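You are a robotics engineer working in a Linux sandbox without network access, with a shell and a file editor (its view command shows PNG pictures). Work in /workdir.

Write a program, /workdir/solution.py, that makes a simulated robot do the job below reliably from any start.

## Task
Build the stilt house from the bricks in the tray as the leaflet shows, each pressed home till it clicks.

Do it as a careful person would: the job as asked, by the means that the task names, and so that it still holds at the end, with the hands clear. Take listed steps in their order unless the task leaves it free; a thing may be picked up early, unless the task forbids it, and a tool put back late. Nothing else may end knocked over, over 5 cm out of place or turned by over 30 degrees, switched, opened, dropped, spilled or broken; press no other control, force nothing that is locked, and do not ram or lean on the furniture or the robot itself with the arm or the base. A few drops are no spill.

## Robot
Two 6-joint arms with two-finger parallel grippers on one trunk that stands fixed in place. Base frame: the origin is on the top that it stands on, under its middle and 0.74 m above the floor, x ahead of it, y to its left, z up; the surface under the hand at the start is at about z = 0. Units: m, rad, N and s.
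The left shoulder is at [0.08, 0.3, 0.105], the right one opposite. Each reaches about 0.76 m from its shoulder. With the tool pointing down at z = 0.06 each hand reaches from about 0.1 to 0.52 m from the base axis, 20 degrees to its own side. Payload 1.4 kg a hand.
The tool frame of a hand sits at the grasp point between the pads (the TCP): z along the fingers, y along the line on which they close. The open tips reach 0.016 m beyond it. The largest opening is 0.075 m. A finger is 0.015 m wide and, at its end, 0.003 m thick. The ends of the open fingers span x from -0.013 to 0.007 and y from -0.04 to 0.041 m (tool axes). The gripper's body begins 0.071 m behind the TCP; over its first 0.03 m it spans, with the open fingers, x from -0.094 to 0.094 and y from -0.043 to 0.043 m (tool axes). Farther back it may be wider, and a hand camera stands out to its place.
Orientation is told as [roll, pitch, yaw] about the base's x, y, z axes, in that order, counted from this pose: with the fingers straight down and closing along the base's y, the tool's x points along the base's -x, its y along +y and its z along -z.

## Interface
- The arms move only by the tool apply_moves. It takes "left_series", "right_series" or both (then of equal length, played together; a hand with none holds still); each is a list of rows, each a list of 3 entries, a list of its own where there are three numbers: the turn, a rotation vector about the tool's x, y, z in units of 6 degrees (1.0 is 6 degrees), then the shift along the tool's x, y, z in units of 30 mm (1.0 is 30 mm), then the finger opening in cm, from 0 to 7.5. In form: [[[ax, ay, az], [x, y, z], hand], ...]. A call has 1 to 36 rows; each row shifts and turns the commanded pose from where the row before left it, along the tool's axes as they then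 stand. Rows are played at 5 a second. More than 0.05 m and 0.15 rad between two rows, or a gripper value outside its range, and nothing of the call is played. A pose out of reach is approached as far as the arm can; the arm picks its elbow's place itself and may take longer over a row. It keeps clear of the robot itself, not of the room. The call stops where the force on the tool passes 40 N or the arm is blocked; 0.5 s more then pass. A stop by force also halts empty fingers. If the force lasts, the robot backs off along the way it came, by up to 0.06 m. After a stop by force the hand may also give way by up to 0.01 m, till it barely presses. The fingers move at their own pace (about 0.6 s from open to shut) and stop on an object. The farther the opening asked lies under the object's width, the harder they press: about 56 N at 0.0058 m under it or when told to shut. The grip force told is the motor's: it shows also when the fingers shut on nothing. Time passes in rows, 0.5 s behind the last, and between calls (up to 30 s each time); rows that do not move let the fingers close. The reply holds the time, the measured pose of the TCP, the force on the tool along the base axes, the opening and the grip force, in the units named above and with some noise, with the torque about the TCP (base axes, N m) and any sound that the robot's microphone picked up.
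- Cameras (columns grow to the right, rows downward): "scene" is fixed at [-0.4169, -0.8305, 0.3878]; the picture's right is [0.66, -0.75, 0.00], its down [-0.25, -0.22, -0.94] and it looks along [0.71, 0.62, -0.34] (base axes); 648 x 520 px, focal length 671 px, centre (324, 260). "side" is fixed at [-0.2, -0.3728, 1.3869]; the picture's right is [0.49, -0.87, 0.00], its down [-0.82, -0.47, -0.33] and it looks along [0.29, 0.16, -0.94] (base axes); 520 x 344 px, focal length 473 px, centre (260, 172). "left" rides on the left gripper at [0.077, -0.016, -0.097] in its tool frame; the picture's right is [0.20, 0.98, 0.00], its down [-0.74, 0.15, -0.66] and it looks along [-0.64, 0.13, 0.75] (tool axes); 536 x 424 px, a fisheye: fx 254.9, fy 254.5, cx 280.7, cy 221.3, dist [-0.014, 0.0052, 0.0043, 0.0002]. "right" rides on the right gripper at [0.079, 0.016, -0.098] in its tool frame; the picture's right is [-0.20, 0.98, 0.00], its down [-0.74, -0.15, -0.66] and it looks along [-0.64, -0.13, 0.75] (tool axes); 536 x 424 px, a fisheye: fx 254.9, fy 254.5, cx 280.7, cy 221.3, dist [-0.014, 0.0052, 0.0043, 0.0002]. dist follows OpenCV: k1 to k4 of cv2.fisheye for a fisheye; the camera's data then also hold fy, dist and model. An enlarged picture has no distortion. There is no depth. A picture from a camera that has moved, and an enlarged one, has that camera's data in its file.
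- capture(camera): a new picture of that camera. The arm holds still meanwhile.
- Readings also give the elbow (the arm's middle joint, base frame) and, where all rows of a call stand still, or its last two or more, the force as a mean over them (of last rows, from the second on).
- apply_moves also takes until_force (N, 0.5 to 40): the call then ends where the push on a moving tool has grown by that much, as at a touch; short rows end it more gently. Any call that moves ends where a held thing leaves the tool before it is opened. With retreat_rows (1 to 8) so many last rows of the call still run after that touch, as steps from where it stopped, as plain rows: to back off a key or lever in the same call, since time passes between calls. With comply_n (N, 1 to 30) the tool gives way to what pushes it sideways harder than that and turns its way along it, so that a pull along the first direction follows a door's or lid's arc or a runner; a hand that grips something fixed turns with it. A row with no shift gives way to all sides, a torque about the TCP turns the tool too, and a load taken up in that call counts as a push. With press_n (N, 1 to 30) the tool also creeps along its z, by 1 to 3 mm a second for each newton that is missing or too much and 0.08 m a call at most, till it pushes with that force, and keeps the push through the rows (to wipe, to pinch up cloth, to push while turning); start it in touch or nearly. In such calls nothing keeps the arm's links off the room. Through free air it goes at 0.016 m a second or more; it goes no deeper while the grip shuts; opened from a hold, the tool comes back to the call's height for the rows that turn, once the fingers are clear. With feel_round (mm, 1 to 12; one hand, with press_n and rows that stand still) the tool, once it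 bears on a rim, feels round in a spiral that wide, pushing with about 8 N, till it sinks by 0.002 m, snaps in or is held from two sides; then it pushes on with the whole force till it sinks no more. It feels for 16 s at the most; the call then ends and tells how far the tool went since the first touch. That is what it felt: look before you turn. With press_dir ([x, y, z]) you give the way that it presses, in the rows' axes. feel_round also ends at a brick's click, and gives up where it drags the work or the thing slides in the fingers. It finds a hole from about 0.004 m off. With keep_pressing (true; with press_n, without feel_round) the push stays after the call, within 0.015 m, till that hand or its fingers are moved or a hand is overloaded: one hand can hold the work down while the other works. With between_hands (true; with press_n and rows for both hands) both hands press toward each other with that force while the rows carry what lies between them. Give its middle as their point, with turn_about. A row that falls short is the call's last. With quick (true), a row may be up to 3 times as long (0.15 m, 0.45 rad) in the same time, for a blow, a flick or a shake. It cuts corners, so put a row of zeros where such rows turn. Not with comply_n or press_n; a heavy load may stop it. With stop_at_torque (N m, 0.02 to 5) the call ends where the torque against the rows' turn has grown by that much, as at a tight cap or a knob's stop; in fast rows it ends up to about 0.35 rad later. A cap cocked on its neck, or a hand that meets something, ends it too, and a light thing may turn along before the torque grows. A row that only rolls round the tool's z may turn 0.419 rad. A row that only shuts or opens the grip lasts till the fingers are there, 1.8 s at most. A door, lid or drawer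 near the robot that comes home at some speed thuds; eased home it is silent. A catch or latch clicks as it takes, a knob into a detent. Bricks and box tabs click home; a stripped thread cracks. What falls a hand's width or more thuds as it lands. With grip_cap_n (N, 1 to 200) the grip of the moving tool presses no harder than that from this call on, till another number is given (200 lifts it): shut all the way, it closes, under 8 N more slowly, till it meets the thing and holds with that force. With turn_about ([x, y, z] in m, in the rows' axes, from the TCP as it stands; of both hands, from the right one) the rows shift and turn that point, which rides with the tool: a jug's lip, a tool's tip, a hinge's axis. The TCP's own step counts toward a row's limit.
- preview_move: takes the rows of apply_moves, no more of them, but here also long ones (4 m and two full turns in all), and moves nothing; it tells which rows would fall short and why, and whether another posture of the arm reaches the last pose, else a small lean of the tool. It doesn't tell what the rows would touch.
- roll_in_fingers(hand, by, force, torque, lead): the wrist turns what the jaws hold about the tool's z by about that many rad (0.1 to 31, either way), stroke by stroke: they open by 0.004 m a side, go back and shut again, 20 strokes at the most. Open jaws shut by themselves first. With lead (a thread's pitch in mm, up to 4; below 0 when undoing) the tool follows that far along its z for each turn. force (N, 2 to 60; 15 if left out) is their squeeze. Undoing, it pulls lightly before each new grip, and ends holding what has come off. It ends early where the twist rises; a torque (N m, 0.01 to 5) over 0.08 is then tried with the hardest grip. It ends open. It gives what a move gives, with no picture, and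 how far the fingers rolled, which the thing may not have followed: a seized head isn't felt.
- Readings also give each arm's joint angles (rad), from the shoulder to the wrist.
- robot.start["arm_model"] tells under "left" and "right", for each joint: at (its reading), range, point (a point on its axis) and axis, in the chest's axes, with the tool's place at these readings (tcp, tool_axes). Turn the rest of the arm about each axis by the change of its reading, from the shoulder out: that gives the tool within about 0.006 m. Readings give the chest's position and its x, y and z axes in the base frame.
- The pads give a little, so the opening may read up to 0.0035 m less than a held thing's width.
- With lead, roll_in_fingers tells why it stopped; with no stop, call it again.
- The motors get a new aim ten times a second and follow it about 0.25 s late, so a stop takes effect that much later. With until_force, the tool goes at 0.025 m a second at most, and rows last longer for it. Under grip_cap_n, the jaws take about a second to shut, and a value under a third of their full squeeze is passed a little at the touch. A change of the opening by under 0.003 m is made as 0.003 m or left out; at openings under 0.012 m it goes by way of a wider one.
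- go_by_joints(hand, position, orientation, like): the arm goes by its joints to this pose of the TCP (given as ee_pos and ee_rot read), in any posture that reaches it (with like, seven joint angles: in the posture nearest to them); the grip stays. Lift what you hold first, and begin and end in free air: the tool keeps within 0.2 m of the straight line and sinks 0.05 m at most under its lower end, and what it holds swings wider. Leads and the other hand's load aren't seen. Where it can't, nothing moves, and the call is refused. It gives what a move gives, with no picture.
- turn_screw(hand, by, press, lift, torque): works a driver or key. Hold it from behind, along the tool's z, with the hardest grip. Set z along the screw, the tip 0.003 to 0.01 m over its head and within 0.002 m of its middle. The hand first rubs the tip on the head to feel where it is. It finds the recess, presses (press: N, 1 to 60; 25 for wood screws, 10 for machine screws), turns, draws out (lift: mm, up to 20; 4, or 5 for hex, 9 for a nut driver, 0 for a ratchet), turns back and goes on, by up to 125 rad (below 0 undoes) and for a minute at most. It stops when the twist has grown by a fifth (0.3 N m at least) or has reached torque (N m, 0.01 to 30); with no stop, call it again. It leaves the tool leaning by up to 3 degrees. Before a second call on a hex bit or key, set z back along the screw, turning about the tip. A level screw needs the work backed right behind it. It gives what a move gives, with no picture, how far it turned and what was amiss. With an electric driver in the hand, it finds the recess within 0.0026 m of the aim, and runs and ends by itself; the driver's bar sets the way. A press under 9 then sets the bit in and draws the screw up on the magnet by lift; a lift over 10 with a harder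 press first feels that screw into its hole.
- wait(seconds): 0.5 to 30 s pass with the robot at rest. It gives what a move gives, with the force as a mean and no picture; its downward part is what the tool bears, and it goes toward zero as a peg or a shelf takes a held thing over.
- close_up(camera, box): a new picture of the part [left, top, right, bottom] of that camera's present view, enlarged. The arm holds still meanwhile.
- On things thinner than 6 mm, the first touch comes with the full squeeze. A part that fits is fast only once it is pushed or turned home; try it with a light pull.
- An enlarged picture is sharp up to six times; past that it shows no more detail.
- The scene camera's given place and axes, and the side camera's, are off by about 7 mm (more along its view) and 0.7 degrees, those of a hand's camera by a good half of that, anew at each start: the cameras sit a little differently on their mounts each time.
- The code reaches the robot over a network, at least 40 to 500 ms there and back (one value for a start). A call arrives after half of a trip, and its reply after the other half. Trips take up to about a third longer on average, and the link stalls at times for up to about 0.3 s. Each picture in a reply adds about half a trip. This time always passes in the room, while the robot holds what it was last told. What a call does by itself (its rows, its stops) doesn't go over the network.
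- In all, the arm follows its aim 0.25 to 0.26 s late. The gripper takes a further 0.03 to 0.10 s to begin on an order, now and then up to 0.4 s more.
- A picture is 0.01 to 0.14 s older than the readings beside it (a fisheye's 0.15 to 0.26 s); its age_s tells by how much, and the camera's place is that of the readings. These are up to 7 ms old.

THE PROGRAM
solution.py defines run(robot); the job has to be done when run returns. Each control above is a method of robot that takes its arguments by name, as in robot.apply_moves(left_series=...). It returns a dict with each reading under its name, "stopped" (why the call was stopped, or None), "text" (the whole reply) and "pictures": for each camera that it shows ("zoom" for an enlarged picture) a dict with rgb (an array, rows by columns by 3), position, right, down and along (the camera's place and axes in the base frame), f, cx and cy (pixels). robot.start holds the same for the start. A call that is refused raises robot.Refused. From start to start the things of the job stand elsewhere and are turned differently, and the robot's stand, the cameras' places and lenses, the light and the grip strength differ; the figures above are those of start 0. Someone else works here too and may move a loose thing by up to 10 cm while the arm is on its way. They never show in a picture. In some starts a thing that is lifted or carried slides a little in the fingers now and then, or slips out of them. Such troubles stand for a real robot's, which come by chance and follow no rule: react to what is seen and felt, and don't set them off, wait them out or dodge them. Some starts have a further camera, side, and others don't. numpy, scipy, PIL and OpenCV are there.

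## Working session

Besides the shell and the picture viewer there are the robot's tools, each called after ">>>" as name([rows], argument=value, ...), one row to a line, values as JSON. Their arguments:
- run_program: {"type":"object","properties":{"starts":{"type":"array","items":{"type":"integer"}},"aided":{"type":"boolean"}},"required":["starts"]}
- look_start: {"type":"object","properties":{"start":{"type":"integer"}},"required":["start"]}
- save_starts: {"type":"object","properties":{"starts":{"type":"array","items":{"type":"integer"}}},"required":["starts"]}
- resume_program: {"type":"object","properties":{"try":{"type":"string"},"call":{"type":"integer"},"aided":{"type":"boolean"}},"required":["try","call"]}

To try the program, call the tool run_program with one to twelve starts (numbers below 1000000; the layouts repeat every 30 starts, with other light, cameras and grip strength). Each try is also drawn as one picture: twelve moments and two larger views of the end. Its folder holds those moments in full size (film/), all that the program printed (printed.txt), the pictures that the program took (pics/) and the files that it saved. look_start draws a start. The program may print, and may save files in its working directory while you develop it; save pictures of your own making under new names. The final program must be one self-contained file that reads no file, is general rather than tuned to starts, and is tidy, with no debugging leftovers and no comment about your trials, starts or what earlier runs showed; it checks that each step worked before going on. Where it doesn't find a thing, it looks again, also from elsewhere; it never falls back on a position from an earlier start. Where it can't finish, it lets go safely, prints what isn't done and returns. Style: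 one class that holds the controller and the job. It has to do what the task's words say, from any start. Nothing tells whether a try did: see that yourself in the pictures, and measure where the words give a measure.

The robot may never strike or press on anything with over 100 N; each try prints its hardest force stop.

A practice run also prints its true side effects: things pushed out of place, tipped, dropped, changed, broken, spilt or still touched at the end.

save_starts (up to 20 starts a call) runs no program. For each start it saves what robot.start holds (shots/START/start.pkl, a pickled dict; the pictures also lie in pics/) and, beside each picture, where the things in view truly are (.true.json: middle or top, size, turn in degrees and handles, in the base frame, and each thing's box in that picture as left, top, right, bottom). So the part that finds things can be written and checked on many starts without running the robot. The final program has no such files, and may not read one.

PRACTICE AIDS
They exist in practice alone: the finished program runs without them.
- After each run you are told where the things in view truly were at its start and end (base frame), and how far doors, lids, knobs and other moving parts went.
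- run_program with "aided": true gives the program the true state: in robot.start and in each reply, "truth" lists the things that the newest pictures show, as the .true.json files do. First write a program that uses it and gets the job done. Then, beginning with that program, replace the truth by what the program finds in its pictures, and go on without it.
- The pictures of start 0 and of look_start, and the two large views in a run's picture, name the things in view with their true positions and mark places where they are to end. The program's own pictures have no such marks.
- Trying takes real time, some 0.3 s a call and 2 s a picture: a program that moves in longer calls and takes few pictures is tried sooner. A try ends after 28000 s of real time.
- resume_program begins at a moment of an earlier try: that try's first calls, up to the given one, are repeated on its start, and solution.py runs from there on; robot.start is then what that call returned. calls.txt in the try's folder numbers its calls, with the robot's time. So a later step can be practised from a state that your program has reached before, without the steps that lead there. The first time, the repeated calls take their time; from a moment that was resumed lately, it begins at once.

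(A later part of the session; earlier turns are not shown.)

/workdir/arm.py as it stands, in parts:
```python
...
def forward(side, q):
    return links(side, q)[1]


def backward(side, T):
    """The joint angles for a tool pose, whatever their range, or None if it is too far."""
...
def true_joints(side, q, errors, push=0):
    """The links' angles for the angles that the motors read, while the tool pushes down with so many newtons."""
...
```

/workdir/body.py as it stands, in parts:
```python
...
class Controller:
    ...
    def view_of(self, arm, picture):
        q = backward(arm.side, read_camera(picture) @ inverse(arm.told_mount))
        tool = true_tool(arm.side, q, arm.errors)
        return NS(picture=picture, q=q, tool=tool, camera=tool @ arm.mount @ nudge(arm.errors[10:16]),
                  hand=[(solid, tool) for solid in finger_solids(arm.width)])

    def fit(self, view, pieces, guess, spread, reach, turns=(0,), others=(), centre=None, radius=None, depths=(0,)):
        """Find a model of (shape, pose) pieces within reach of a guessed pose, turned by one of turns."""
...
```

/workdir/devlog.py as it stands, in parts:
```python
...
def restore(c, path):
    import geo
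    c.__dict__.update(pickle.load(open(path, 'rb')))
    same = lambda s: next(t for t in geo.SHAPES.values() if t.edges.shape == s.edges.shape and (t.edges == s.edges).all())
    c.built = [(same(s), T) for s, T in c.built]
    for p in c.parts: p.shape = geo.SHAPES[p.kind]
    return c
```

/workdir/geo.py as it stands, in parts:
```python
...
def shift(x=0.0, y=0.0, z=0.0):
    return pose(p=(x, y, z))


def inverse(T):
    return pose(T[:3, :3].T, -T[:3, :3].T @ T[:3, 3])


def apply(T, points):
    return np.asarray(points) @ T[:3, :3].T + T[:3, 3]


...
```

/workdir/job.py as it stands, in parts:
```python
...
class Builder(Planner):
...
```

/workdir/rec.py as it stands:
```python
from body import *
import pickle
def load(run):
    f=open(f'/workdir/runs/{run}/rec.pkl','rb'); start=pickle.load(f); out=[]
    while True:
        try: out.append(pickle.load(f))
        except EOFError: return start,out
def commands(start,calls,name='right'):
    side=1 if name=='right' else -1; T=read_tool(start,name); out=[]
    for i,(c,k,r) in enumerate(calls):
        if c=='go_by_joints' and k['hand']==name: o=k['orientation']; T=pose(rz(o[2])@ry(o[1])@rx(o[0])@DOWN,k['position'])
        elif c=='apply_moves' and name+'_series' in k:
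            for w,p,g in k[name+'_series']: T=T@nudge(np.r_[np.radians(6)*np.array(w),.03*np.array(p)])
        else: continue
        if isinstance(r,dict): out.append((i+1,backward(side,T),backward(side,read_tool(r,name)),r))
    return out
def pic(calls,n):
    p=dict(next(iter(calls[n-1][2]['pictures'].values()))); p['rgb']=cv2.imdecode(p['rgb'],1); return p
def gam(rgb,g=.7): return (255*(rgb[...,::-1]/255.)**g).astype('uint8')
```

```bash
cd /workdir && cat exp2.py; cat runs/010_start0/log.txt | cut -c1-200 | head -120
```

```text
import sys; sys.path.insert(0,'/workdir')
from body import *; from dev import *
def down(p,yaw=0,pitch=0): return pose(rz(yaw)@ry(pitch)@DOWN,p)
def run(robot):
    try: go(Rec(robot))
    except Exception: log(traceback.format_exc())
def go(robot):
    c=Controller(robot); a=c.right; truth=robot.start['truth']; G=[(SHAPES['green'],EYE)]
    base=truth_pose([t for t in truth if 'green' in t['name']][0])
    b0=base
    def to(T,straight=False,**k):
        q=joints_for(a,T); assert joint_room(q)>0.02
        c.follow(a,[line(1,a.q,q) if straight else sweep(a.q,q)],**k); return q
    def fine(T,pace=.4):
        q0=a.q; q=to(T,True,pace=pace,hold=1); log('   fine',robot.n,gap(T,c.tool(a))*1e3,'dq',(q-q0)*1e3,'err',(a.q-q)*1e3)
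    to(down([.2,-.5,.14],-1)); log('mount',c.find_mount(a),gap(a.told_mount,a.mount)*1e3)
    for yaw,d,z in((0,.03,.13),(.8,.02,.1),(1.6,.0,.13),(.3,.0,.07),(-.8,.0,.12),(-.3,.06,.1)):
        T=down(base[:3,3]+rz(yaw)@[-d,0,z]+[-.03,0,0],yaw)
        if joint_room(joints_for(a,T))<.05: continue
        to(T,hold=1); v=c.look(a,base[:3,3],.11); first=not a.sightings
        tb=[truth_pose(t) for t in robot.last['truth'] if 'green' in t['name']]
        if tb and norm(tb[0][:3,3]-b0[:3,3])>.005:
            log('MOVED'); base=b0=tb[0]; a.sightings=[]; first=True; v=c.look(a,base[:3,3],.11)
        f=c.fit(v,G,base,[.06 if first else .02]*3+[.03]*3,.03 if first else .012,np.radians([-6,-4,-2,0,2,4,6] if first else [0])[::1])
        log('cal %.2f'%f.score,gap(base,f.T)*1e3)
        if f.score>.45: a.sightings.append((v.q,inverse(v.camera)@f.T)); base=c.calibrate(a,base,.02)
    log('errors',a.errors*1e3,base[:3,3])
    k=0; house=list(G); rng=np.random.default_rng(int(abs(base[0,3])*1e5))
    spots={'brown':[(-.048,.048,0),(0,.048,0),(.048,.048,0)],'blue':[],'beige':[(0,-.04,0)],'red':[],'white':[(0,.008,0)],'black':[],'grey':[],'yellow':[]}
    if robot.start['truth'][0]['yaw']>100: spots={'brown':[(-.048,.048,0),(0,.048,0)],'grey':[(.048,.048,0)],'red':[(-.04,-.032,0)],'black':[(.032,-.032,1)]}
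    for t in truth:
        kind=t['name'].split()[0]
        if not spots.get(kind): continue
        P=truth_pose(t); S=SHAPES[kind]
        others=[np.array(u['centre']) for u in truth if u is not t]
        best=None
        for i in range(4):
            if i%2 and kind not in('brown','blue'): continue
            g=down([-.006*S.slope,0,max(.0015,S.height-.011-.002*S.slope)+TIP],i*np.pi/2); q=joints_for(a,P@g); room=min(joint_room(q),joint_room(joints_for(a,shift(z=.1)@P@g)))
            if room<.05: continue
            sp=spots[kind][0]
            Ls=[pose(rz((sp[2]+j*4/S.turns)*np.pi/2),(*sp[:2],PLATE)) for j in range(S.turns)]
            if S.slope: Ls.append(Ls[0]@pose(rz(np.pi)))
            L=max(Ls,key=lambda L:(lambda q:-9 if joint_room(q)<.1 else -abs(q[5]-.3))(joints_for(a,base@L@g)))
            if joint_room(joints_for(a,base@L@g))<.1: continue
            free=min(norm((apply(P@g,p)-o)[:2]) for o in others for p in([0,.03,0],[0,-.03,0],[-.03,.03,0],[-.03,-.03,0]))
            s=min(free,.05)*30-abs(q[5])*.2
            if best is None or s>best[0]: best=(s,g,L)
        if best is None or t['centre'][0]>.39 or t['centre'][1]>-.1: continue
        spots[kind].pop(0); _,g,L=best; wide=2*S.half[1]; c.grip(a,wide+.014)
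        to(shift(z=.1)@P@g); to(shift(z=.04)@P@g,True,hold=1)
        f=c.fit(c.look(a,apply(P,[0,0,.01]),.075),[(S,EYE)],P,[.004,.004,.05,.01,.01,.003],.018,np.radians([-3,0,3])); overlay(f'pick{k}',f)
        log(kind,'pick %.2f'%f.score,gap(P,f.T)*1e3); P=f.T
        if f.score<.33: to(shift(z=.1)@P@g,True); continue
        fine(shift(z=.015)@P@g); fine(P@g,.2); H=inverse(c.tool(a))@P
        c.grip(a,0); log('  width',a.width,c.reply['right_grasp_force'])
        to(shift(z=.1)@P@g,True,hold=1)
        def inhand(H,v,spread):
            T=v.tool@H; f=c.fit(v,[(S,EYE)],T,spread,.005); return f,inverse(v.tool)@f.T
        v=c.look(a,apply(c.tool(a)@H,[0,0,.01]),.06); f,H2=inhand(H,v,[.02,.02,.03,.002,.002,.001]); overlay(f'hand{k}',f)
        log('  inhand %.2f'%f.score,gap(H,H2)*1e3,'H',H2[:3,3]*1e3); H=H0=H2
        to(shift(z=.08)@base@L@inverse(H)); to(shift(z=.025)@base@L@inverse(H),True,hold=1)
        def measure(tag,wide=False):
            nonlocal base,H
            v=c.look(a,apply(base@L,[0,0,.01]),.08)
            fh,H=inhand(H0,v,[.02,.02,.02,.001,.001,.001])
            fb=c.fit(v,house,base,[.01,.01,.02,.003,.003,.002],.006,others=[(S,fh.T)],centre=apply(base@L,[0,0,0]),radius=.075); base=fb.T
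            overlay(f'{tag}{k}_{robot.n}',fh,fb); rel=gap(base@L,fh.T)
            log('  ',tag,robot.n,'%.2f %.2f'%(fh.score,fb.score),'rel',rel*1e3,'H',gap(H0,H)*1e3,'base',base[:3,3]*1e3); return rel
        measure('hover')
        off=rng.choice([0,0,.001,.002]); an=rng.uniform(0,6.3); D=L@shift(off*np.cos(an),off*np.sin(an),0)
        fine(base@D@shift(z=.015)@inverse(H),.2); measure('near')
        fine(base@D@shift(z=.006)@inverse(H),.1); measure('touch')
        for opt in(dict(press_n=8),dict(press_n=15),dict(press_n=30),dict(press_n=30,feel_round=4),dict(press_n=30,feel_round=4)):
            if a.command is None: c.resync(a)
            d=(inverse(c.tool(a))@base)[:3,2]; t0=c.tool(a); c0=robot.clock
            if 'feel_round' not in opt: opt['keep_pressing']=True
            c.play(a,[a.command]*12,press_dir=(-d).tolist(),**opt)
            r=c.reply; log('  PRESS',opt,'%.1fs'%(robot.clock-c0),'moved',gap(t0,c.tool(a))*1e3,{x:r[x] for x in r if not x.startswith(('left','chest','text','truth','pict','right_ee','right_j','right_el','right jo','clock','right_ft','right_gr','right_st'))})
            clicked='click' in r['text'].lower()
            measure('pressed'); a.command=a.q if opt.get('keep_pressing') and opt['press_n']<30 else None
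            if clicked: break
        a.command=None; c.resync(a); c.play(a,[a.command]); measure('relaxed')
        c.grip(a,wide+.008); to(shift(z=.04)@c.tool(a),True,pace=.5,hold=1); house.append((S,L))
        v=c.look(a,apply(base@L,[0,0,.01]),.075); fb=c.fit(v,house,base,[.01,.01,.02,.003,.003,.002],.005,centre=apply(base@L,[0,0,0]),radius=.07); base=fb.T
        f=c.fit(v,[(S,EYE)],base@L,[.03,.03,.03,.003,.003,.003],.005); log('  after %.2f'%f.score,gap(base@L,f.T)*1e3); overlay(f'after{k}',f,fb)
        to(shift(z=.06)@c.tool(a),True); k+=1
mount 0.7507010775722005 [ 5.45  4.48  1.55 -2.17 -3.47  2.16]
cal 0.63 [-18.6  -20.73  37.19   8.3    2.46  -3.07]
cal 0.62 [-0.69  3.28  6.95 -1.04 -1.99 -0.69]
cal 0.63 [ 2.48  2.55  3.55 -1.11 -0.34  1.22]
cal 0.63 [  0.25  -0.31 -13.6   -1.63  -0.17  -1.06]
cal 0.65 [ 0.74  1.35 -9.08 -0.02 -1.24  0.31]
cal 0.62 [ 1.49 -1.37  6.27 -0.38  0.39 -0.2 ]
errors [ -0.06 -10.46  -1.83  39.82   2.35  69.41   0.78   2.14  24.99  20.81  -3.35  -3.    -0.28  -0.09   0.19   0.16] [ 0.31 -0.21  0.  ]
brown pick 0.52 [  0.26   1.1  -32.01  -0.07  10.46   2.53]
   fine 25 [ 1.67  4.11  2.42  0.44 -0.8   0.23] dq [-25.16   0.79  97.61 -96.65   0.13   3.5 ] err [-1.7   1.45 -0.54  3.66 -0.21  0.72]
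   fine 26 [ 0.28 -1.69 -2.67  0.53  0.73 -1.65] dq [  1.7   12.59  40.35 -57.42   0.21  -0.72] err [ 2.93 -3.52 -1.68  3.71  0.98  0.26]
  width 0.0306 56.2
  inhand 0.46 [ 8.22  4.59  4.37 -1.19  0.09  0.4 ] H [-1.67 -0.82 25.46]
   hover 32 0.54 0.56 rel [-7.8   8.31 -0.32  3.7  -0.18 25.78] H [-0.23 12.88 -1.82  0.56 -0.22  0.73] base [ 315.18 -206.36    3.19]
   fine 33 [-0.05  4.46  4.68  0.73 -0.23  0.1 ] dq [ -4.76  36.5   13.01 -38.94   3.48  -4.28] err [-1.63  0.82  0.52  2.79 -2.02  3.  ]
   near 34 0.58 0.57 rel [-2.85 -0.65 -4.25  0.59  0.12 14.62] H [-0.69 14.24 -2.83  0.62 -0.23  0.81] base [ 314.73 -206.41    3.15]
   fine 35 [-1.06  2.17 -0.42  1.13  0.32 -0.45] dq [  2.97  14.14  23.45 -37.4    3.43  -1.6 ] err [ 1.97 -2.45  0.81  3.14 -1.97  1.53]
   touch 36 0.57 0.57 rel [-3.04 -3.37 -3.17  1.11  0.33  6.15] H [-1.56 13.13 -2.81  0.69 -0.27  0.85] base [ 314.57 -205.17    3.25]
  PRESS {'press_n': 8, 'keep_pressing': True} 3.2s moved [-2.08 -0.82 -0.02 -0.62  0.25  3.68] {'stopped': None, 'right_mean force': [0.8, 0.14, 8.45], 'right_torque': [-0.03, 0.06, -0.02], 'right_wid
   pressed 38 0.58 0.57 rel [-2.36  0.91 -2.01  0.13  0.01  2.91] H [-0.55 15.44 -2.91  0.54 -0.24  0.79] base [ 314.43 -205.61    2.76]
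  PRESS {'press_n': 15, 'keep_pressing': True} 3.3s moved [-1.16 -2.87 -0.06 -0.22  0.12  3.41] {'stopped': None, 'right_mean force': [0.45, -0.19, 14.32], 'right_torque': [0.02, -0.06, -0.02], 'right
   pressed 40 0.57 0.57 rel [-2.28 11.88 -3.13 -0.27  0.07 -0.03] H [ 0.61 23.95 -4.82  0.16 -0.16  0.65] base [ 314.55 -205.39    2.34]
   relaxed 43 0.57 0.57 rel [-3.   13.33 -1.49 -0.35  0.09 -0.14] H [ 0.5  25.34 -3.27  0.09 -0.15  0.57] base [ 314.44 -205.04    3.53]
  after 0.61 [-4.57 14.94 -3.71 -0.08 -0.11  0.42]
brown pick 0.59 [  0.31  -0.85 -26.86   1.86 -11.02  -0.1 ]
   fine 52 [ 2.74  0.75 -1.4  -0.   -0.23  0.44] dq [ -51.48    2.01   98.53 -103.68   -2.11  -24.09] err [ 0.71  2.46  0.03 -0.18  1.75 -0.68]
   fine 53 [ 0.85  3.68  4.67 -0.29 -0.51  0.34] dq [ -0.71  20.82  45.07 -68.03  -1.75   0.68] err [-4.81  3.47 -0.63  0.73 -1.54 -0.14]
  width 0.0309 56.4
  inhand 0.51 [-8.36 -1.45 -1.77  0.12 -1.34  0.36] H [ 0.09 -0.81 23.5 ]
   hover 59 0.51 0.57 rel [-5.25 -6.11 -4.68 -0.42 -0.58 25.58] H [ -4.86 -14.03  -1.1   -0.69   0.12   0.91] base [ 312.94 -203.97    3.68]
   fine 60 [ 8.99  0.8   2.33  0.67 -0.93  0.33] dq [ -6.48  19.61  25.98 -43.98  -8.22 -11.64] err [2.57 1.43 0.01 4.58 6.89 4.8 ]
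   near 61 0.53 0.56 rel [-9.02 -3.41 -0.18  0.14 -0.72 14.35] H [ -3.94 -14.05  -1.97  -0.76   0.14   0.98] base [ 312.64 -204.74    3.81]
   fine 62 [ 7.72 -4.79 -2.14 -0.09 -0.41 -0.18] dq [ -7.25  11.48  24.16 -38.77  -9.88  -7.11] err [ 4.38 -0.5  -1.19  2.15  9.09  2.24]
   touch 63 0.52 0.55 rel [-7.03 -6.9   2.91  0.71 -0.66  5.91] H [ -4.17 -14.8   -1.41  -0.78   0.15   1.03] base [ 312.6  -204.72    3.98]
  PRESS {'press_n': 8, 'keep_pressing': True} 3.2s moved [-12.69   5.89   4.18   0.51   0.11   2.39] {'stopped': None, 'right_mean force': [0.42, -0.36, 8.49], 'right_torque': [-0.01, -0.06, -0.05], '
   pressed 65 0.55 0.55 rel [ 5.31 -0.59 -2.46  0.33 -0.82  4.2 ] H [ -3.16 -15.96  -2.83  -0.75   0.18   1.05] base [ 312.7  -204.67    3.44]
  PRESS {'press_n': 15, 'keep_pressing': True} 3.2s moved [-5.77  4.5  -1.82  0.26  0.26  0.49] {'stopped': None, 'right_mean force': [0.98, -0.97, 14.85], 'right_torque': [0.05, -0.12, -0.06], 'right
   pressed 67 0.54 0.56 rel [13.76  3.76 -4.71  0.3  -0.77  4.12] H [ -2.56 -15.93  -2.37  -0.75   0.15   1.05] base [ 312.4  -203.73    2.93]
  PRESS {'press_n': 30, 'keep_pressing': True} 3.3s moved [ 0.33  7.74  0.34  2.02 -1.44  3.85] {'stopped': None, 'right_mean force': [1.08, -1.53, 27.14], 'right_torque': [-0.31, 0.05, -0.04], 'right
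   pressed 69 0.54 0.55 rel [21.22  0.67 -5.59  0.3  -0.74  4.11] H [ -2.67 -16.37  -2.3   -0.73   0.16   1.01] base [ 309.7  -204.66   -1.54]
  PRESS {'press_n': 30, 'feel_round': 4} 18.2s moved [11.84 -5.75 -8.26  0.41  0.85  4.34] {'stopped': 'stopped in row 12 (right hand): it sank and bears again, or is held from two sides; the commande
   pressed 72 0.50 0.55 rel [ 14.01 -15.91  -4.3    0.46   0.12  -0.38] H [  0.25 -26.55  -4.21  -0.08   0.14   0.64] base [ 312.18 -204.17    3.99]
   relaxed 75 0.49 0.55 rel [ 12.88 -14.13  -4.1    0.46   0.09  -0.41] H [ -0.52 -25.3   -3.85  -0.06   0.13   0.6 ] base [ 312.24 -204.54    4.3 ]
  after 0.58 [  0.43 -16.96  -9.68  -0.14  -0.03   0.86]
brown pick 0.60 [ -0.86   0.04 -33.22 -11.24  -0.57   1.29]
   fine 84 [-3.59  1.57 -1.58 -0.42  0.98 -0.42] dq [ -28.25   -2.5   103.77 -102.06   -0.76    8.32] err [ 2.31  1.34 -3.22  5.56 -1.63  0.73]
   fine 85 [ 2.94 -2.89 -0.44  0.67  0.09 -0.87] dq [ -2.31  16.29  42.19 -62.02   1.63  -0.73] err [-0.96 -6.81  5.06 -2.52  0.24 -1.4 ]
  width 0.0309 56.3
  inhand 0.45 [-6.23  6.28  0.13 -0.95 -0.75  0.16] H [ 0.35 -0.77 24.91]
   hover 91 0.53 0.56 rel [-18.93  -4.28  -3.16  -0.24  -1.3   26.24] H [-5.86 -3.96 -0.11 -0.79  0.08  0.94] base [ 311.4  -203.09    3.87]
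   fine 92 [ 4.53 -6.25  0.11 -0.8  -0.51  0.7 ] dq [ -6.43   5.82  40.78 -59.88 -16.62 -10.71] err [ 1.15  0.08  1.67 -3.27  7.67  1.28]
   near 93 0.55 0.56 rel [ -8.92 -12.74   0.08   0.77   0.73  14.5 ] H [-10.32  -4.67  -1.66  -0.75  -0.06   0.91] base [ 310.97 -204.14    3.14]
   fine 94 [ 3.4   0.38 -3.87  0.17 -0.39  1.7 ] dq [ -8.76  11.05  26.2  -34.07 -16.49  -8.34] err [ 1.23  3.57  3.08 -4.    2.27 -2.69]
   touch 95 0.56 0.56 rel [ 0.44 -1.06  4.46 -0.36  0.5   4.16] H [-9.83 -3.86 -2.3  -0.84 -0.05  0.93] base [ 310.56 -205.01    3.01]
  PRESS {'press_n': 8, 'keep_pressing': True} 3.2s moved [-3.76  3.18  2.15  0.01  0.49  1.89] {'stopped': None, 'right_mean force': [0.22, 0.04, 7.8], 'right_torque': [-0.14, 0.06, -0.01], 'right_wid
   pressed 97 0.56 0.55 rel [3.85 1.13 2.8  0.15 0.23 2.16] H [-8.97 -6.01 -0.99 -0.74 -0.01  0.89] base [ 310.59 -204.01    3.28]
  PRESS {'press_n': 15, 'keep_pressing': True} 3.3s moved [-1.06 -0.91 -0.05 -0.2   0.08  3.2 ] {'stopped': None, 'right_mean force': [0.48, 0.28, 14.54], 'right_torque': [-0.45, -0.08, -0.06], 'right
   pressed 99 0.55 0.55 rel [  7.36 -10.17   2.1    0.7    0.21  -0.68] H [ -7.74 -16.03  -1.17  -0.19  -0.03   0.64] base [ 310.65 -203.76    2.89]
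  PRESS {'press_n': 30, 'keep_pressing': True} 3.2s moved [ 3.18  4.54  0.23  2.09 -1.55  4.12] {'stopped': None, 'right_mean force': [-0.36, -0.97, 26.61], 'right_torque': [-0.69, -0.14, -0.07], 'rig
   pressed 101 0.56 0.54 rel [ 12.83 -17.07   2.03   0.74   0.23  -0.72] H [ -7.22 -18.08  -0.87  -0.17  -0.05   0.62] base [ 308.06 -204.82   -1.74]
  PRESS {'press_n': 30, 'feel_round': 4} 10.4s moved [-1.18 -4.88 -0.28  0.4   0.26 -0.05] {'stopped': 'stopped in row 12 (right hand): it sank and bears again, or is held from two sides; the commande
   pressed 104 0.56 0.54 rel [ 15.15 -22.76   1.85   0.78   0.19  -0.79] H [ -7.02 -19.43   0.27  -0.15  -0.02   0.67] base [ 310.37 -202.96    4.  ]
   relaxed 107 0.57 0.54 rel [ 15.44 -23.01   1.63   0.78   0.2   -0.77] H [ -6.89 -19.62   0.23  -0.18  -0.02   0.66] base [ 310.44 -203.28    4.16]
  after 0.62 [ -0.76 -17.72  -6.17   0.15  -0.05   0.3 ]
beige pick 0.59 [  1.18   5.96 -36.28   2.09   9.91   1.14]
   fine 116 [ 3.22  4.38 -0.13  0.74 -0.22  1.89] dq [ -15.99  -15.12  121.98 -109.04    5.43   17.09] err [ 0.62  4.74  2.41 -1.61 -1.    0.52]
   fine 117 [-3.03 -2.09  2.7  -0.34  0.34 -1.37] dq [ -0.62  14.43  35.1  -54.92   1.    -0.52] err [-0.53 -3.7  -1.21  1.1  -0.56  2.15]
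  width 0.0466 55.8
  inhand 0.54 [ 0.97  9.83 -4.44 -2.88  0.21  0.5 ] H [-2.5  -0.6  18.38]
   hover 123 0.54 0.54 rel [-12.48   8.17   2.9    1.13  -3.76  25.5 ] H [-0.85 -2.57 -0.79  0.02 -0.01  0.01] base [ 312.76 -202.03    3.79]
   fine 124 [-1.43 -1.36 -0.98 -0.02  0.59 -0.57] dq [  3.73  22.42  16.22 -43.52  13.49   6.6 ] err [ 0.24 -2.19  0.18  2.32 -1.97 -0.74]
   near 125 0.54 0.55 rel [-3.34  2.06  2.73 -0.22  0.33 15.3 ] H [-0.55 -3.19 -0.94  0.04 -0.01  0.04] base [ 312.27 -201.97    3.8 ]
   fine 126 [ 0.27 -0.61  1.43 -0.56 -0.18 -0.6 ] dq [  1.16  11.86  25.23 -37.02   3.3    3.67] err [ 0.75  0.62 -3.46  2.19 -0.33  2.18]
   touch 127 0.55 0.56 rel [ 0.49  1.83 -0.68 -0.81  0.46  6.44] H [ 0.39 -1.93 -0.61  0.    0.02  0.01] base [ 312.15 -201.93    3.74]
  PRESS {'press_n': 8, 'keep_pressing': True} 3.3s moved [ 4.4   4.76 -1.15 -0.26  0.12  2.7 ] {'stopped': None, 'right_mean force': [0.72, 0.2, 8.23], 'right_torque': [0.17, 0.11, 0.03], 'right_width
   pressed 129 0.54 0.55 rel [ 4.2   0.27 -0.55 -0.82  0.47  4.23] H [ 0.3   3.08 -0.75 -0.05  0.02  0.  ] base [ 312.07 -201.83    3.4 ]
  PRESS {'press_n': 15, 'keep_pressing': True} 3.3s moved [ 4.99  0.76  1.97  0.46 -0.2   0.55] {'stopped': None, 'right_mean force': [1.09, 0.97, 14.37], 'right_torque': [0.24, 0.26, 0.03], 'right_wi
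   pressed 131 0.56 0.55 rel [11.72 -0.3  -0.64 -0.82  0.51  4.26] H [ 1.82  5.22 -0.7  -0.04  0.01  0.  ] base [ 312.33 -202.06    2.54]
  PRESS {'press_n': 30, 'keep_pressing': True} 3.3s moved [11.28 14.38  1.37  1.86  2.12  5.8 ] {'stopped': None, 'right_mean force': [-1.17, 1.75, 25.36], 'right_torque': [0.28, 0.46, 0.02], 'right_w
   pressed 133 0.56 0.55 rel [20.49  0.41  0.24 -0.03  0.07  2.78] H [-6.11 17.21 -0.38 -0.11 -0.01  0.19] base [ 310.89 -203.1    -1.03]
  PRESS {'press_n': 30, 'feel_round': 4} 17.4s moved [-3.09 21.16  1.82  0.1  -0.93  0.54] {'stopped': None, 'right_mean force': [-1.34, 1.14, 9.25], 'right_torque': [-0.1, -0.2, 0.09], 'right_width':
   pressed 136 0.55 0.55 rel [36.53 -2.07  0.31  0.01  0.06  2.75] H [-0.18 37.44  0.25 -0.2  -0.01  0.37] base [ 313.55 -202.92    3.77]
  PRESS {'press_n': 30, 'feel_round': 4} 17.6s moved [-2.83 24.11  0.77 -0.56 -1.01  0.8 ] {'stopped': None, 'right_mean force': [-1.97, 1.22, 9.22], 'right_torque': [-0.21, -0.1, -0.09], 'right_width
   pressed 139 0.55 0.53 rel [40.42 -2.85 -0.39  0.04  0.07  2.71] H [ 2.96 66.35 -0.07 -0.3  -0.    0.31] base [ 314.06 -203.02    4.1 ]
   relaxed 142 0.56 0.54 rel [40.44 -3.62 -0.92  0.05  0.07  2.73] H [ 2.36 62.96 -0.37 -0.29  0.03  0.28] base [ 313.39 -203.05    5.14]
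  after 0.60 [ 1.33 -0.77 -1.66  0.05 -0.03  0.26]
white pick 0.53 [  1.61  -0.85 -33.99   2.61 -10.32   0.31]
   fine 151 [ 8.45 -2.86 -2.88  0.16 -0.15 -1.76] dq [-13.59 -39.16 117.7  -92.67  -1.52  24.48] err [ -3.14 -10.88  -2.     3.82  -1.84  -6.02]
   fine 152 [-4.71  1.28 -1.04 -0.13 -0.34 -0.03] dq [  3.14  23.46  56.04 -70.36   1.84   6.02] err [ 1.41  6.98 -3.53  1.54  0.68  0.38]
  width 0.0146 55.8
  inhand 0.39 [-42.35  -1.04  -7.22  -0.41  -0.42   0.26] H [-0.33  0.55 43.18]
   hover 158 0.48 0.44 rel [-11.9   -8.03   5.66   0.59  -0.    26.58] H [-12.03  -5.43   7.98   0.64  -0.61   0.41] base [ 311.1  -203.17    4.61]
   fine 159 [-5.11  1.76  1.35 -0.25 -0.35 -0.54] dq [  6.38   6.44  40.9  -59.96   1.9   13.06] err [-1.79  5.37 -8.04  7.51 -2.59 -0.2 ]
   near 160 0.50 0.42 rel [-2.29 -3.6   0.39 -2.29  0.54 15.11] H [-9.89 -5.95  7.89  0.59 -0.53  0.33] base [ 310.98 -203.03    4.92]
   fine 161 [-3.66  3.65  1.4   1.21  0.23  0.65] dq [ -0.98   4.35  32.61 -40.81  -1.35  -1.54] err [-2.76  1.88  1.19  2.14 -0.25 -1.12]
   touch 162 0.49 0.42 rel [-0.81 -4.97  0.17 -1.54 -0.72  4.94] H [-7.62 -4.66  9.06  0.54 -0.45  0.41] base [ 311.18 -203.68    5.  ]
  PRESS {'press_n': 8, 'keep_pressing': True} 3.4s moved [ 1.9  -1.09  0.1  -0.1   0.1   2.32] {'stopped': None, 'right_mean force': [0.12, 0.82, 8.42], 'right_torque': [0.15, 0.1, -0.01], 'right_widt
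   pressed 164 0.50 0.43 rel [ 2.27 -2.81 -2.94 -1.76 -0.42  3.12] H [-7.18 -4.26  6.22  0.52 -0.36  0.32] base [ 310.98 -203.63    4.6 ]
  PRESS {'press_n': 15, 'keep_pressing': True} 3.3s moved [ 1.78 -2.07  0.21 -0.03 -0.13  0.65] {'stopped': None, 'right_mean force': [-0.34, 1.57, 14.94], 'right_torque': [0.04, 0.19, -0.01], 'right_
   pressed 166 0.49 0.42 rel [ 4.43 -2.08 -1.08 -1.74 -0.4   3.14] H [-6.16 -4.35  7.11  0.54 -0.35  0.35] base [ 311.13 -203.71    4.26]
  PRESS {'press_n': 30, 'keep_pressing': True} 3.3s moved [ 5.45  4.35 -3.53  1.91  2.9   4.78] {'stopped': None, 'right_mean force': [-3.35, 2.05, 26.52], 'right_torque': [-0.01, 0.37, -0.05], 'right
   pressed 168 0.49 0.42 rel [25.73 -3.11  2.17 -1.71 -0.42  3.25] H [-3.81 -9.36  6.11  0.7  -0.34  0.43] base [ 308.71 -205.28   -1.11]
  PRESS {'press_n': 30, 'feel_round': 4} 17.4s moved [ -9.74  16.01 -11.93   0.12  -0.88   0.35] {'stopped': None, 'right_mean force': [-1.9, 0.53, 9.49], 'right_torque': [0.18, 0.05, 0.0], 'right_wid
   pressed 171 0.50 0.43 rel [ 23.31 -21.34  14.12  -1.34  -0.36   3.43] H [  2.71 -12.21   7.62   0.77  -0.11   0.39] base [ 312.01 -204.43    4.44]
  PRESS {'press_n': 30, 'feel_round': 4} 17.7s moved [ -4.02  11.8  -12.36   0.11  -0.73   0.33] {'stopped': None, 'right_mean force': [-1.91, 0.48, 9.34], 'right_torque': [0.12, 0.02, -0.02], 'right_
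   pressed 174 0.51 0.43 rel [ 19.27 -35.07  28.38  -1.31   0.03   3.71] H [  5.17 -10.47   7.32   0.71   0.04   0.46] base [ 312.33 -204.58    4.67]
   relaxed 177 0.51 0.43 rel [ 18.16 -34.24  33.3   -1.31   0.2    3.69] H [  4.88 -10.25   6.09   0.71   0.06   0.42] base [ 311.94 -204.46    5.49]
  after 0.42 [45.23 -1.66  5.96 -0.5   0.06  1.9 ]
```

```bash
cd /workdir && cat > t22.py <<'E'
from rec import *
np.set_printoptions(precision=2,suppress=True,linewidth=200)
def jac(side,q):
    T=forward(side,q); J=[]
    for i in range(6):
        d=np.zeros(6); d[i]=1e-5; g=gap(T,forward(side,q+d))/1e-5
        J.append(np.r_[T[:3,:3]@g[3:],T[:3,:3]@g[:3]])
    return np.array(J).T
X=[];Y=[]
for run in ('015_start8','015_start5','015_start0'):
    s,calls=load(run); ok=True; X=[];Y=[]
    for n,qc,q,r in commands(s,calls):
        c,k,_=calls[n-1]
        if c=='go_by_joints': ok=True
        if 'press_n' in k or r['stopped']: ok=False
        if not ok or qc is None: continue
        w=np.r_[r['right_ft_force'],r['right_torque']]
        X.append(qc-q); Y.append(-jac(1,q).T@w)
    X=np.array(X);Y=np.array(Y)
    print(run,len(X))
    for j in range(6):
        A=np.c_[X[:,j],np.ones(len(X))]; p=np.linalg.lstsq(A,Y[:,j],rcond=None)[0]
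        print('  joint',j,'K %.1f off %.2f'%tuple(p),'res %.3f'%np.std(Y[:,j]-A@p),'sd tau %.3f'%Y[:,j].std(),'sd dq %.1f'%(X[:,j].std()*1e3),'range',np.percentile(X[:,j],[2,98])*1e3)
E
python3 t22.py
```

```text
015_start8 279
  joint 0 K 24.8 off -0.01 res 0.164 sd tau 0.214 sd dq 5.5 range [-8.71  9.23]
  joint 1 K 18.5 off 0.18 res 0.702 sd tau 0.775 sd dq 17.7 range [-27.53  23.48]
  joint 2 K 56.7 off 0.10 res 0.591 sd tau 1.012 sd dq 14.5 range [-25.77  21.18]
  joint 3 K -12.7 off -0.04 res 0.612 sd tau 0.634 sd dq 13.0 range [-29.49  20.42]
  joint 4 K -2.4 off -0.00 res 0.114 sd tau 0.117 sd dq 10.9 range [-16.19  17.05]
  joint 5 K 4.1 off -0.00 res 0.074 sd tau 0.088 sd dq 11.5 range [-17.66  18.5 ]
015_start5 164
  joint 0 K 20.8 off -0.01 res 0.203 sd tau 0.229 sd dq 5.1 range [-8.14  8.67]
  joint 1 K 20.2 off 0.15 res 0.713 sd tau 0.799 sd dq 17.9 range [-27.47  25.1 ]
  joint 2 K 57.2 off 0.05 res 0.583 sd tau 1.018 sd dq 14.6 range [-22.87  22.9 ]
  joint 3 K -6.1 off -0.08 res 0.609 sd tau 0.614 sd dq 13.2 range [-28.9   17.72]
  joint 4 K -2.6 off 0.01 res 0.114 sd tau 0.117 sd dq 10.6 range [-16.7   16.35]
  joint 5 K 3.9 off -0.00 res 0.074 sd tau 0.084 sd dq 10.2 range [-14.72  17.54]
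015_start0 152
  joint 0 K 24.3 off -0.04 res 0.185 sd tau 0.227 sd dq 5.4 range [-9.04  8.94]
  joint 1 K 20.2 off 0.12 res 0.580 sd tau 0.662 sd dq 15.8 range [-24.44  20.4 ]
  joint 2 K 57.9 off 0.10 res 0.512 sd tau 0.919 sd dq 13.2 range [-21.31  18.11]
  joint 3 K 7.6 off -0.01 res 0.540 sd tau 0.545 sd dq 10.1 range [-21.37  13.75]
  joint 4 K -2.1 off 0.02 res 0.125 sd tau 0.126 sd dq 10.3 range [-16.51  14.89]
  joint 5 K 4.0 off -0.01 res 0.056 sd tau 0.070 sd dq 10.4 range [-16.33  15.51]
```

```bash
cd /workdir && cat > t23.py <<'E'
from rec import *; from job import *; import devlog,glob
np.set_printoptions(precision=1,suppress=True,linewidth=220)
def jac(side,q):
    T=forward(side,q); J=[]
    for i in range(6):
        d=np.zeros(6); d[i]=1e-5; g=gap(T,forward(side,q+d))/1e-5
        J.append(np.r_[T[:3,:3]@g[3:],T[:3,:3]@g[:3]])
    return np.array(J).T
out=[]
for run in ('015_start8','015_start5','015_start0'):
    s,calls=load(run); states=sorted(int(f.split('_')[-1][:-4]) for f in glob.glob(f'runs/{run}/state_*'))
    for i,(cn,k,r) in enumerate(calls):
        n=i+1
        if 'press_n' not in k or calls[i-1][0]!='close_up' or calls[i+1][0]!='close_up' or 'press_n' in calls[i-2][1]: continue
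        st=max(x for x in states if x<n); c=devlog.restore(Builder.__new__(Builder),f'runs/{run}/state_{st}.pkl'); a=c.right; a.width=r['right_width']
        kind,place=HOUSE[len(c.built)-1]; V=[]
        for m in (n-1,n+1):
            v=c.view_of(a,pic(calls,m)); oth=[(SHAPES[kind],c.base@place)]
            f=c.fit(v,c.built,c.base,(.03,.03,.03,.01,.01,.01),.01,(0,),oth,apply(c.base@place,(0,0,0)),.07)
            f=c.fit(v,c.built,f.T,(.03,.03,.03,.01,.01,.01),.004,(0,),oth,apply(c.base@place,(0,0,0)),.07)
            V.append((v,f))
        (v0,f0),(v1,f1)=V
        T1=f0.T@inverse(f1.T)@v1.tool
        qt=backward(1,inverse(a.stand)@T1); qm=true_joints(1,v1.q,a.errors); qp=true_joints(1,v1.q,a.errors,r['right_ft_force'][2])
        w=np.r_[r['right_ft_force'],r['right_torque']]; tau=jac(1,v1.q).T@w
        print(run[-1],n,kind[:3],'%.2f'%f1.score,'defl',(qt-qm)*1e3,'model',(qp-qm)*1e3,'tau',tau,'dq',(v1.q-v0.q)*1e3)
        out.append((qt-qm,tau,a.errors[6:10]))
pickle.dump(out,open('v/flex.pkl','wb'))
E
python3 t23.py
```

```text
8 138 bro 0.64 defl [ 1.8 -2.8 -5.1 -1.   2.9  1.2] model [  0.   -6.7  -7.1  30.  -14.6   0. ] tau [-0.1 -9.  -5.8  1.2 -0.2  0. ] dq [ -1.8 -36.   71.9 -68.   -2.7  -1. ]
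8 169 bro 0.61 defl [ 1.9 -3.2 -4.1 -1.3  2.   3.8] model [  0.   -6.2  -7.   31.4 -11.4   0. ] tau [-0.  -8.3 -5.7  1.3 -0.1  0.1] dq [ -2.9 -29.3  61.2 -64.5  -1.2  -0.8]
8 203 bro 0.55 defl [  0.1 -15.6   1.6  -2.1   0.5  -5.3] model [ 0.  -6.  -9.2 -3.2 -1.   0. ] tau [-0.4 -7.3 -5.3  1.3  0.2 -0.1] dq [ -1.2  -9.7  48.1 -59.5  -0.3  -1.2]
8 231 bro 0.56 defl [ -2.1 -16.    2.9  -0.3   0.1   6.1] model [ 0.  -5.5 -9.5 -4.8 -0.7  0. ] tau [ 0.1 -7.  -5.6  1.1  0.1 -0. ] dq [  1.2  -6.1  42.9 -57.1   2.   -0.8]
8 260 bei 0.51 defl [-4.7 -3.5 -5.6  0.4 -4.9 -0.9] model [  0.   -6.3  -7.4  31.  -15.4   0. ] tau [-0.5 -8.8 -6.2  1.  -0.1 -0. ] dq [  4.5 -28.   61.1 -60.5   5.    0.9]
8 300 bei 0.57 defl [ 3.7 -6.2 -1.5 -3.9  6.2  8.1] model [  0.   -5.8  -7.5  29.2 -15.7   0. ] tau [-0.3 -7.8 -6.1  1.1  0.1  0. ] dq [-12.  -47.2  79.5 -81.6 -19.5  -7.1]
8 329 whi 0.57 defl [ 6.2 -5.9 -2.7 -3.   6.1  1.8] model [ 0.  -6.6 -8.3 18.5 27.1  0. ] tau [ 1.2 -8.8 -6.1  1.1  0.5  0.1] dq [  14.9  -61.3  112.2 -104.4   32.8   15.9]
8 361 whi 0.51 defl [  2.4 -13.2  -4.3  -0.5   1.4   0.2] model [ 0.  -6.  -9.5  1.6  0.3  0. ] tau [ 0.2 -7.7 -6.2  1.   0.1  0. ] dq [  8.1 -39.1  79.5 -78.1  13.6  10.2]
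8 389 yel 0.51 defl [ -4.3 -17.4   3.9  -4.6  -4.2   0.1] model [  0.   -6.9 -10.  -11.5  -0.7   0. ] tau [-0.1 -9.1 -6.3  0.7  0.  -0. ] dq [   3.2  -61.9  106.7 -114.9   -0.3   -0.9]
8 398 yel 0.51 defl [ -1.8 -17.8   5.4  -5.3  -2.3  -0.9] model [  0.   -7.  -10.5 -18.4   2.9   0. ] tau [ 0.1 -8.9 -6.1  0.9  0.   0. ] dq [   0.3  -50.5  104.2 -112.7    0.7   -1.6]
8 433 yel 0.51 defl [  5.7 -16.8  -0.1  -2.1   4.2   5. ] model [ 0.  -5.9 -9.7 -7.2 -1.2  0. ] tau [-0.2 -7.8 -5.9  0.9  0.1  0. ] dq [ -5.2 -26.4  71.5 -82.6  -2.4  -3. ]
8 460 red 0.54 defl [ 4.4 -4.4 -3.4 -2.9  2.6  1. ] model [ 0.  -6.6 -8.5 18.7 23.5  0. ] tau [ 0.4 -8.2 -6.7  0.8  0.3 -0. ] dq [   4.1  -70.8  111.6 -107.4   13.5    6. ]
5 134 bro 0.60 defl [ -0.6  -1.6 -13.    7.9   3.1   2.8] model [  0.   -8.7 -11.8  18.4 -19.4   0. ] tau [-0.9 -8.8 -5.6  1.1 -0.  -0. ] dq [  0.2 -26.9  67.1 -66.8  -2.3   0.8]
5 166 bro 0.58 defl [-0.2 -4.6 -9.9  7.9  1.8  1.5] model [  0.   -8.4 -11.8  20.5 -15.4   0. ] tau [-0.9 -8.6 -5.6  1.1  0.1 -0. ] dq [  0.6 -20.3  56.8 -58.9  -0.3   1.8]
5 207 bro 0.51 defl [-6.4 -4.9 -9.2  6.9 -2.3 -1.7] model [  0.   -8.1 -12.5  20.  -22.8   0. ] tau [-0.8 -8.  -5.7  1.4 -0.2 -0. ] dq [  4.2 -13.   45.5 -48.5  -1.5   1.2]
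5 239 bro 0.50 defl [ -5.3 -14.5  -3.5   5.6  -1.6  -1. ] model [  0.   -7.5 -15.9 -15.2  -6.9   0. ] tau [-0.2 -6.9 -5.4  1.2  0.  -0.1] dq [  5.7   0.6  33.  -40.9   2.1   1.2]
5 269 bei 0.48 defl [-6.3 -5.7 -6.8  5.1 -3.4  2.5] model [  0.   -8.3 -12.4  18.3 -19.3   0. ] tau [-0.8 -8.7 -5.7  1.2 -0.3  0. ] dq [  9.  -13.9  49.8 -52.4   5.2   3.8]
5 299 bei 0.54 defl [ 2.7 -4.1 -9.8  4.1  4.7  1.6] model [  0.   -8.  -13.   17.4 -18.2   0. ] tau [-0.2 -8.  -5.9  1.2 -0.3  0.1] dq [ -3.9 -48.2  85.1 -85.2  -7.6  -4.7]
5 331 whi 0.55 defl [ 7.2 -7.6 -6.1  1.8  7.8  4. ] model [  0.   -8.9 -14.    5.7  20.9   0. ] tau [ 0.7 -9.2 -6.   1.   0.3  0. ] dq [ 10.6 -52.8 102.9 -95.   24.   12.7]
0 135 bro 0.56 defl [ 6.6 -6.3 -7.7  8.7  5.7  2.8] model [  0.   -4.5 -15.1  10.7  23.7   0. ] tau [ 1.1 -8.3 -5.8  1.   0.4  0.1] dq [  9.4  -1.7  35.6 -42.2  24.   11.5]
0 175 bro 0.61 defl [-3.1 -6.5 -9.8  9.4 -1.8 -1.7] model [  0.   -4.  -13.8  19.4  -8.8   0. ] tau [ 0.1 -7.4 -5.3  1.3 -0.1  0. ] dq [  2.6  -9.7  29.3 -30.    0.6   1.5]
0 190 bro 0.62 defl [-2.  -6.3 -8.6  8.  -1.9 -0.6] model [  0.   -4.2 -14.4  20.3  -9.2   0. ] tau [-0.2 -7.9 -5.8  1.2 -0.1  0. ] dq [  1.5  -1.4  31.7 -36.7   1.    0.8]
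0 219 bro 0.56 defl [ 1.2 -4.6 -9.9  7.2  2.   0.8] model [  0.   -3.9 -15.   16.1 -16.4   0. ] tau [-0.2 -7.4 -5.8  1.1 -0.1  0. ] dq [ -0.8  -2.1  30.8 -33.3  -1.7  -0. ]
0 243 bro 0.53 defl [ -1.7  -8.2 -10.5   9.4  -1.5  -1. ] model [  0.   -3.4 -14.5  23.8 -11.8   0. ] tau [-0.3 -6.4 -5.7  1.4 -0.1 -0. ] dq [  0.9   7.7  24.5 -28.1   0.3   1. ]
0 275 bei 0.51 defl [-6.5 -9.2 -6.7  6.  -4.2 -3. ] model [  0.   -4.1 -14.7  19.6 -14.6   0. ] tau [-0.5 -8.  -5.8  1.1 -0.2 -0.1] dq [  7.    0.5  31.1 -34.7   4.7   3.5]
```

```bash
cd /workdir && cat > t24.py <<'E'
from rec import *
np.set_printoptions(precision=1,suppress=True,linewidth=220)
def jac(side,q):
    T=forward(side,q); J=[]
    for i in range(6):
        d=np.zeros(6); d[i]=1e-5; g=gap(T,forward(side,q+d))/1e-5
        J.append(np.r_[T[:3,:3]@g[3:],T[:3,:3]@g[:3]])
    return np.array(J).T
D=[]
for run in ('015_start8','015_start5','015_start0'):
    s,calls=load(run); prev=None
    for n,qc,q,r in commands(s,calls):
        k=calls[n-1][1]
        if 'press_n' in k and not prev:
            w=np.r_[r['right_ft_force'],r['right_torque']]; D.append((run[-1],n,qc,q,-jac(1,q).T@w,np.array(k['press_dir']),w))
        prev='press_n' in k
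def errs(x):
    return [backward(1,forward(1,qc)@shift(*d*x[6+i]))-q for i,(_,n,qc,q,tau,d,w) in enumerate(D)]
def f(x): return np.ravel([(e-D[i][4]/x[:6]) for i,e in enumerate(errs(x))])/.01
x=least_squares(f,np.r_[80,80,80,20,10,10,[.05]*len(D)],x_scale=np.r_[[10]*6,[.01]*len(D)],loss='soft_l1').x
print(x[:6])
for i,e in enumerate(errs(x)): print(D[i][:2],'d %.0f'%(x[6+i]*1e3),'e',e*1e3,'res',(e-D[i][4]/x[:6])*1e3,'tau',D[i][4], 'w',D[i][6])
E
python3 t24.py
```

```text
[125.1  97.8  98.6  10.   19.6  13.8]
('8', 138) d 54 e [  -0.4   91.5   63.8 -119.7   -3.    -1.2] res [ -1.5  -0.4   5.4   2.9 -15.2  -1.1] tau [ 0.1  9.   5.8 -1.2  0.2 -0. ] w [ 2.2  0.  28.1 -0.4  0.3  0. ]
('8', 169) d 52 e [   2.5   87.5   68.3 -124.9    0.4   -0.1] res [ 2.1  3.  10.6  6.5 -2.1  4.8] tau [ 0.   8.3  5.7 -1.3  0.  -0.1] w [ 2.4  0.  28.4 -0.4  0.5 -0. ]
('8', 203) d 46 e [  -1.4   77.2   70.4 -126.    -6.    -2. ] res [-4.6  2.8 16.9  7.2  3.7 -6.5] tau [ 0.4  7.3  5.3 -1.3 -0.2  0.1] w [-2.7 -1.6 29.6 -0.3  0.6 -0.2]
('8', 231) d 38 e [  -0.3   60.6   65.2 -107.9   -1.8    3. ] res [  0.5 -10.4   8.7   0.7   1.7   0.5] tau [-0.1  6.9  5.6 -1.1 -0.1  0. ] w [-4.4  0.3 30.4 -0.3  0.1 -0.1]
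('8', 260) d 49 e [   5.1   86.7   59.  -102.    19.2    9.4] res [ 1.4 -3.  -4.2 -3.9 12.8  7.5] tau [ 0.5  8.8  6.2 -1.   0.1  0. ] w [ 2.1 -1.  29.1 -0.3 -0.   0. ]
('8', 300) d 46 e [  -1.8   87.1   59.9 -106.5  -13.8   -6.8] res [-4.   7.2 -2.4  0.4 -8.9 -3.5] tau [ 0.3  7.8  6.1 -1.1 -0.1 -0. ] w [ 2.1 -0.7 29.1 -0.6  0.2  0. ]
('8', 329) d 55 e [ -12.6   94.2   66.9 -103.   -27.   -13.9] res [-2.7  4.2  5.   4.8 -2.5 -8.2] tau [-1.2  8.8  6.1 -1.1 -0.5 -0.1] w [-0.7  3.6 28.8  0.   0.3  0. ]
('8', 361) d 48 e [  0.8  80.7  66.8 -99.2  -0.3  -2.1] res [2.2 1.4 4.1 3.4 6.2 0.1] tau [-0.2  7.7  6.2 -1.  -0.1 -0. ] w [-2.5 -0.4 29.7 -0.1  0.3  0.2]
('8', 389) d 49 e [ -3.6  95.3  50.4 -72.9  -3.6   1.2] res [ -4.1   2.8 -13.6  -6.4  -2.4  -0.7] tau [ 0.1  9.   6.3 -0.7 -0.   0. ] w [-3.9 -0.9 28.8 -0.1  0.1 -0.1]
('8', 398) d 54 e [ -0.5  94.5  59.6 -90.9  -6.1   3.7] res [ 0.7  3.7 -1.8 -0.2 -4.3  4.5] tau [-0.1  8.9  6.1 -0.9 -0.  -0. ] w [-5.2 -0.3 29.3 -0.2  0.3 -0.2]
('8', 433) d 48 e [  1.5  78.9  63.7 -90.3  -7.1   1.5] res [-0.1 -0.4  3.7  2.6  0.1  4.9] tau [ 0.2  7.8  5.9 -0.9 -0.1 -0. ] w [-4.6 -0.3 28.8 -0.2  0.  -0.2]
('8', 460) d 51 e [ -4.4  91.4  61.8 -83.2 -12.8  -6.5] res [-1.3  7.7 -6.1 -3.2  0.8 -9.7] tau [-0.4  8.2  6.7 -0.8 -0.3  0. ] w [ 3.4  2.2 29.5  0.3  1.  -0.1]
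('8', 476) d 51 e [-10.6  95.2  58.7 -75.8 -21.3  -0.1] res [-1.7  8.2 -5.8 -3.6 -0.9  2.7] tau [-1.1  8.5  6.4 -0.7 -0.4 -0. ] w [-0.6  3.3 28.1  0.1  0.1  0. ]
('5', 134) d 53 e [   4.8   91.    46.3 -109.7    0.1    4.5] res [ -2.5   1.2 -10.6  -3.6  -0.2   3. ] tau [ 0.9  8.8  5.6 -1.1  0.   0. ] w [ 2.4 -2.2 26.8 -0.5  0.6  0.1]
('5', 166) d 47 e [   6.6   77.3   54.5 -117.7    1.5    6. ] res [ -0.5 -10.1  -2.5  -5.1   4.9   4.1] tau [ 0.9  8.5  5.6 -1.1 -0.1  0. ] w [ 1.3 -2.6 27.6 -0.3  0.5  0. ]
('5', 207) d 48 e [   5.4   79.6   64.4 -136.1    5.8    9.6] res [-0.7 -2.3  6.3  1.7 -3.8  7.9] tau [ 0.8  8.   5.7 -1.4  0.2  0. ] w [ 2.  -2.1 29.4 -0.6  0.7  0.1]
('5', 239) d 37 e [   1.8   63.2   60.  -118.3    0.9    6.4] res [-0.  -7.3  5.4 -0.5  2.8 -1.9] tau [ 0.2  6.9  5.4 -1.2 -0.   0.1] w [-4.5 -1.4 30.1 -0.3  0.6 -0. ]
('5', 269) d 53 e [  10.5   89.2   57.3 -116.4   22.6   12.8] res [ 4.2  0.3  0.   0.4  8.5 12.9] tau [ 0.8  8.7  5.6 -1.2  0.3 -0. ] w [-0.3 -2.4 28.2 -0.2  0.1 -0. ]
('5', 299) d 48 e [   0.2   87.2   60.3 -121.9  -19.4    1.5] res [ -1.5   5.6   0.5   2.8 -33.    5.6] tau [ 0.2  8.   5.9 -1.3  0.3 -0.1] w [ 1.  -0.7 29.1 -0.4  0.7  0.1]
('5', 331) d 54 e [  -1.7   94.8   54.7 -102.6  -21.    -3.5] res [ 3.8  0.4 -6.2 -3.6 -5.6 -0.8] tau [-0.7  9.2  6.  -1.  -0.3 -0. ] w [-2.5  1.4 28.3  0.3  0.2  0.1]
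('0', 135) d 44 e [  -7.4   72.4   49.5 -110.   -20.4   -8.8] res [  1.2 -12.7  -9.5 -10.9  -0.3  -5.1] tau [-1.1  8.3  5.8 -1.  -0.4 -0.1] w [-0.8  3.3 28.3 -0.2  0.7 -0.1]
('0', 151) d 53 e [  -9.4   91.5   63.3 -128.8  -25.7  -11. ] res [-2.1  1.   5.2  3.  -2.4 -2.4] tau [-0.9  8.9  5.7 -1.3 -0.5 -0.1] w [-3.5  1.7 29.7 -0.1  0.5 -0. ]
('0', 175) d 43 e [  -1.6   77.1   59.6 -128.3   -1.     0.6] res [-0.7  1.2  6.1  3.3 -8.3  2.5] tau [-0.1  7.4  5.3 -1.3  0.1 -0. ] w [ 0.2  0.4 27.7 -0.4  0.5  0. ]
('0', 190) d 42 e [  -1.4   69.2   56.7 -121.8   -1.8   -1.3] res [ -3.1 -11.8  -2.4  -6.   -4.9   1.2] tau [ 0.2  7.9  5.8 -1.2  0.1 -0. ] w [ 1.2 -0.4 29.2 -0.3  0.5 -0. ]
('0', 219) d 39 e [   2.8   66.5   54.3 -120.     3.1    0.9] res [ 1.  -9.5 -4.6 -6.7 -2.7  1.3] tau [ 0.2  7.4  5.8 -1.1  0.1 -0. ] w [ 0.2 -0.7 29.7 -0.6  0.2 -0. ]
('0', 243) d 39 e [  -0.6   66.1   63.6 -134.5   -0.7   -0.6] res [-3.3  0.8  5.4  2.7 -6.2 -1.8] tau [ 0.3  6.4  5.7 -1.4  0.1  0. ] w [ 1.  -1.1 30.4 -0.3  0.5 -0. ]
('0', 275) d 46 e [   6.1   82.4   52.4 -112.8   23.3    9.5] res [ 2.4  0.9 -6.6 -2.8 11.8  4.1] tau [ 0.5  8.   5.8 -1.1  0.2  0.1] w [ 0.2 -1.7 28.9 -0.2  0.1  0. ]
```

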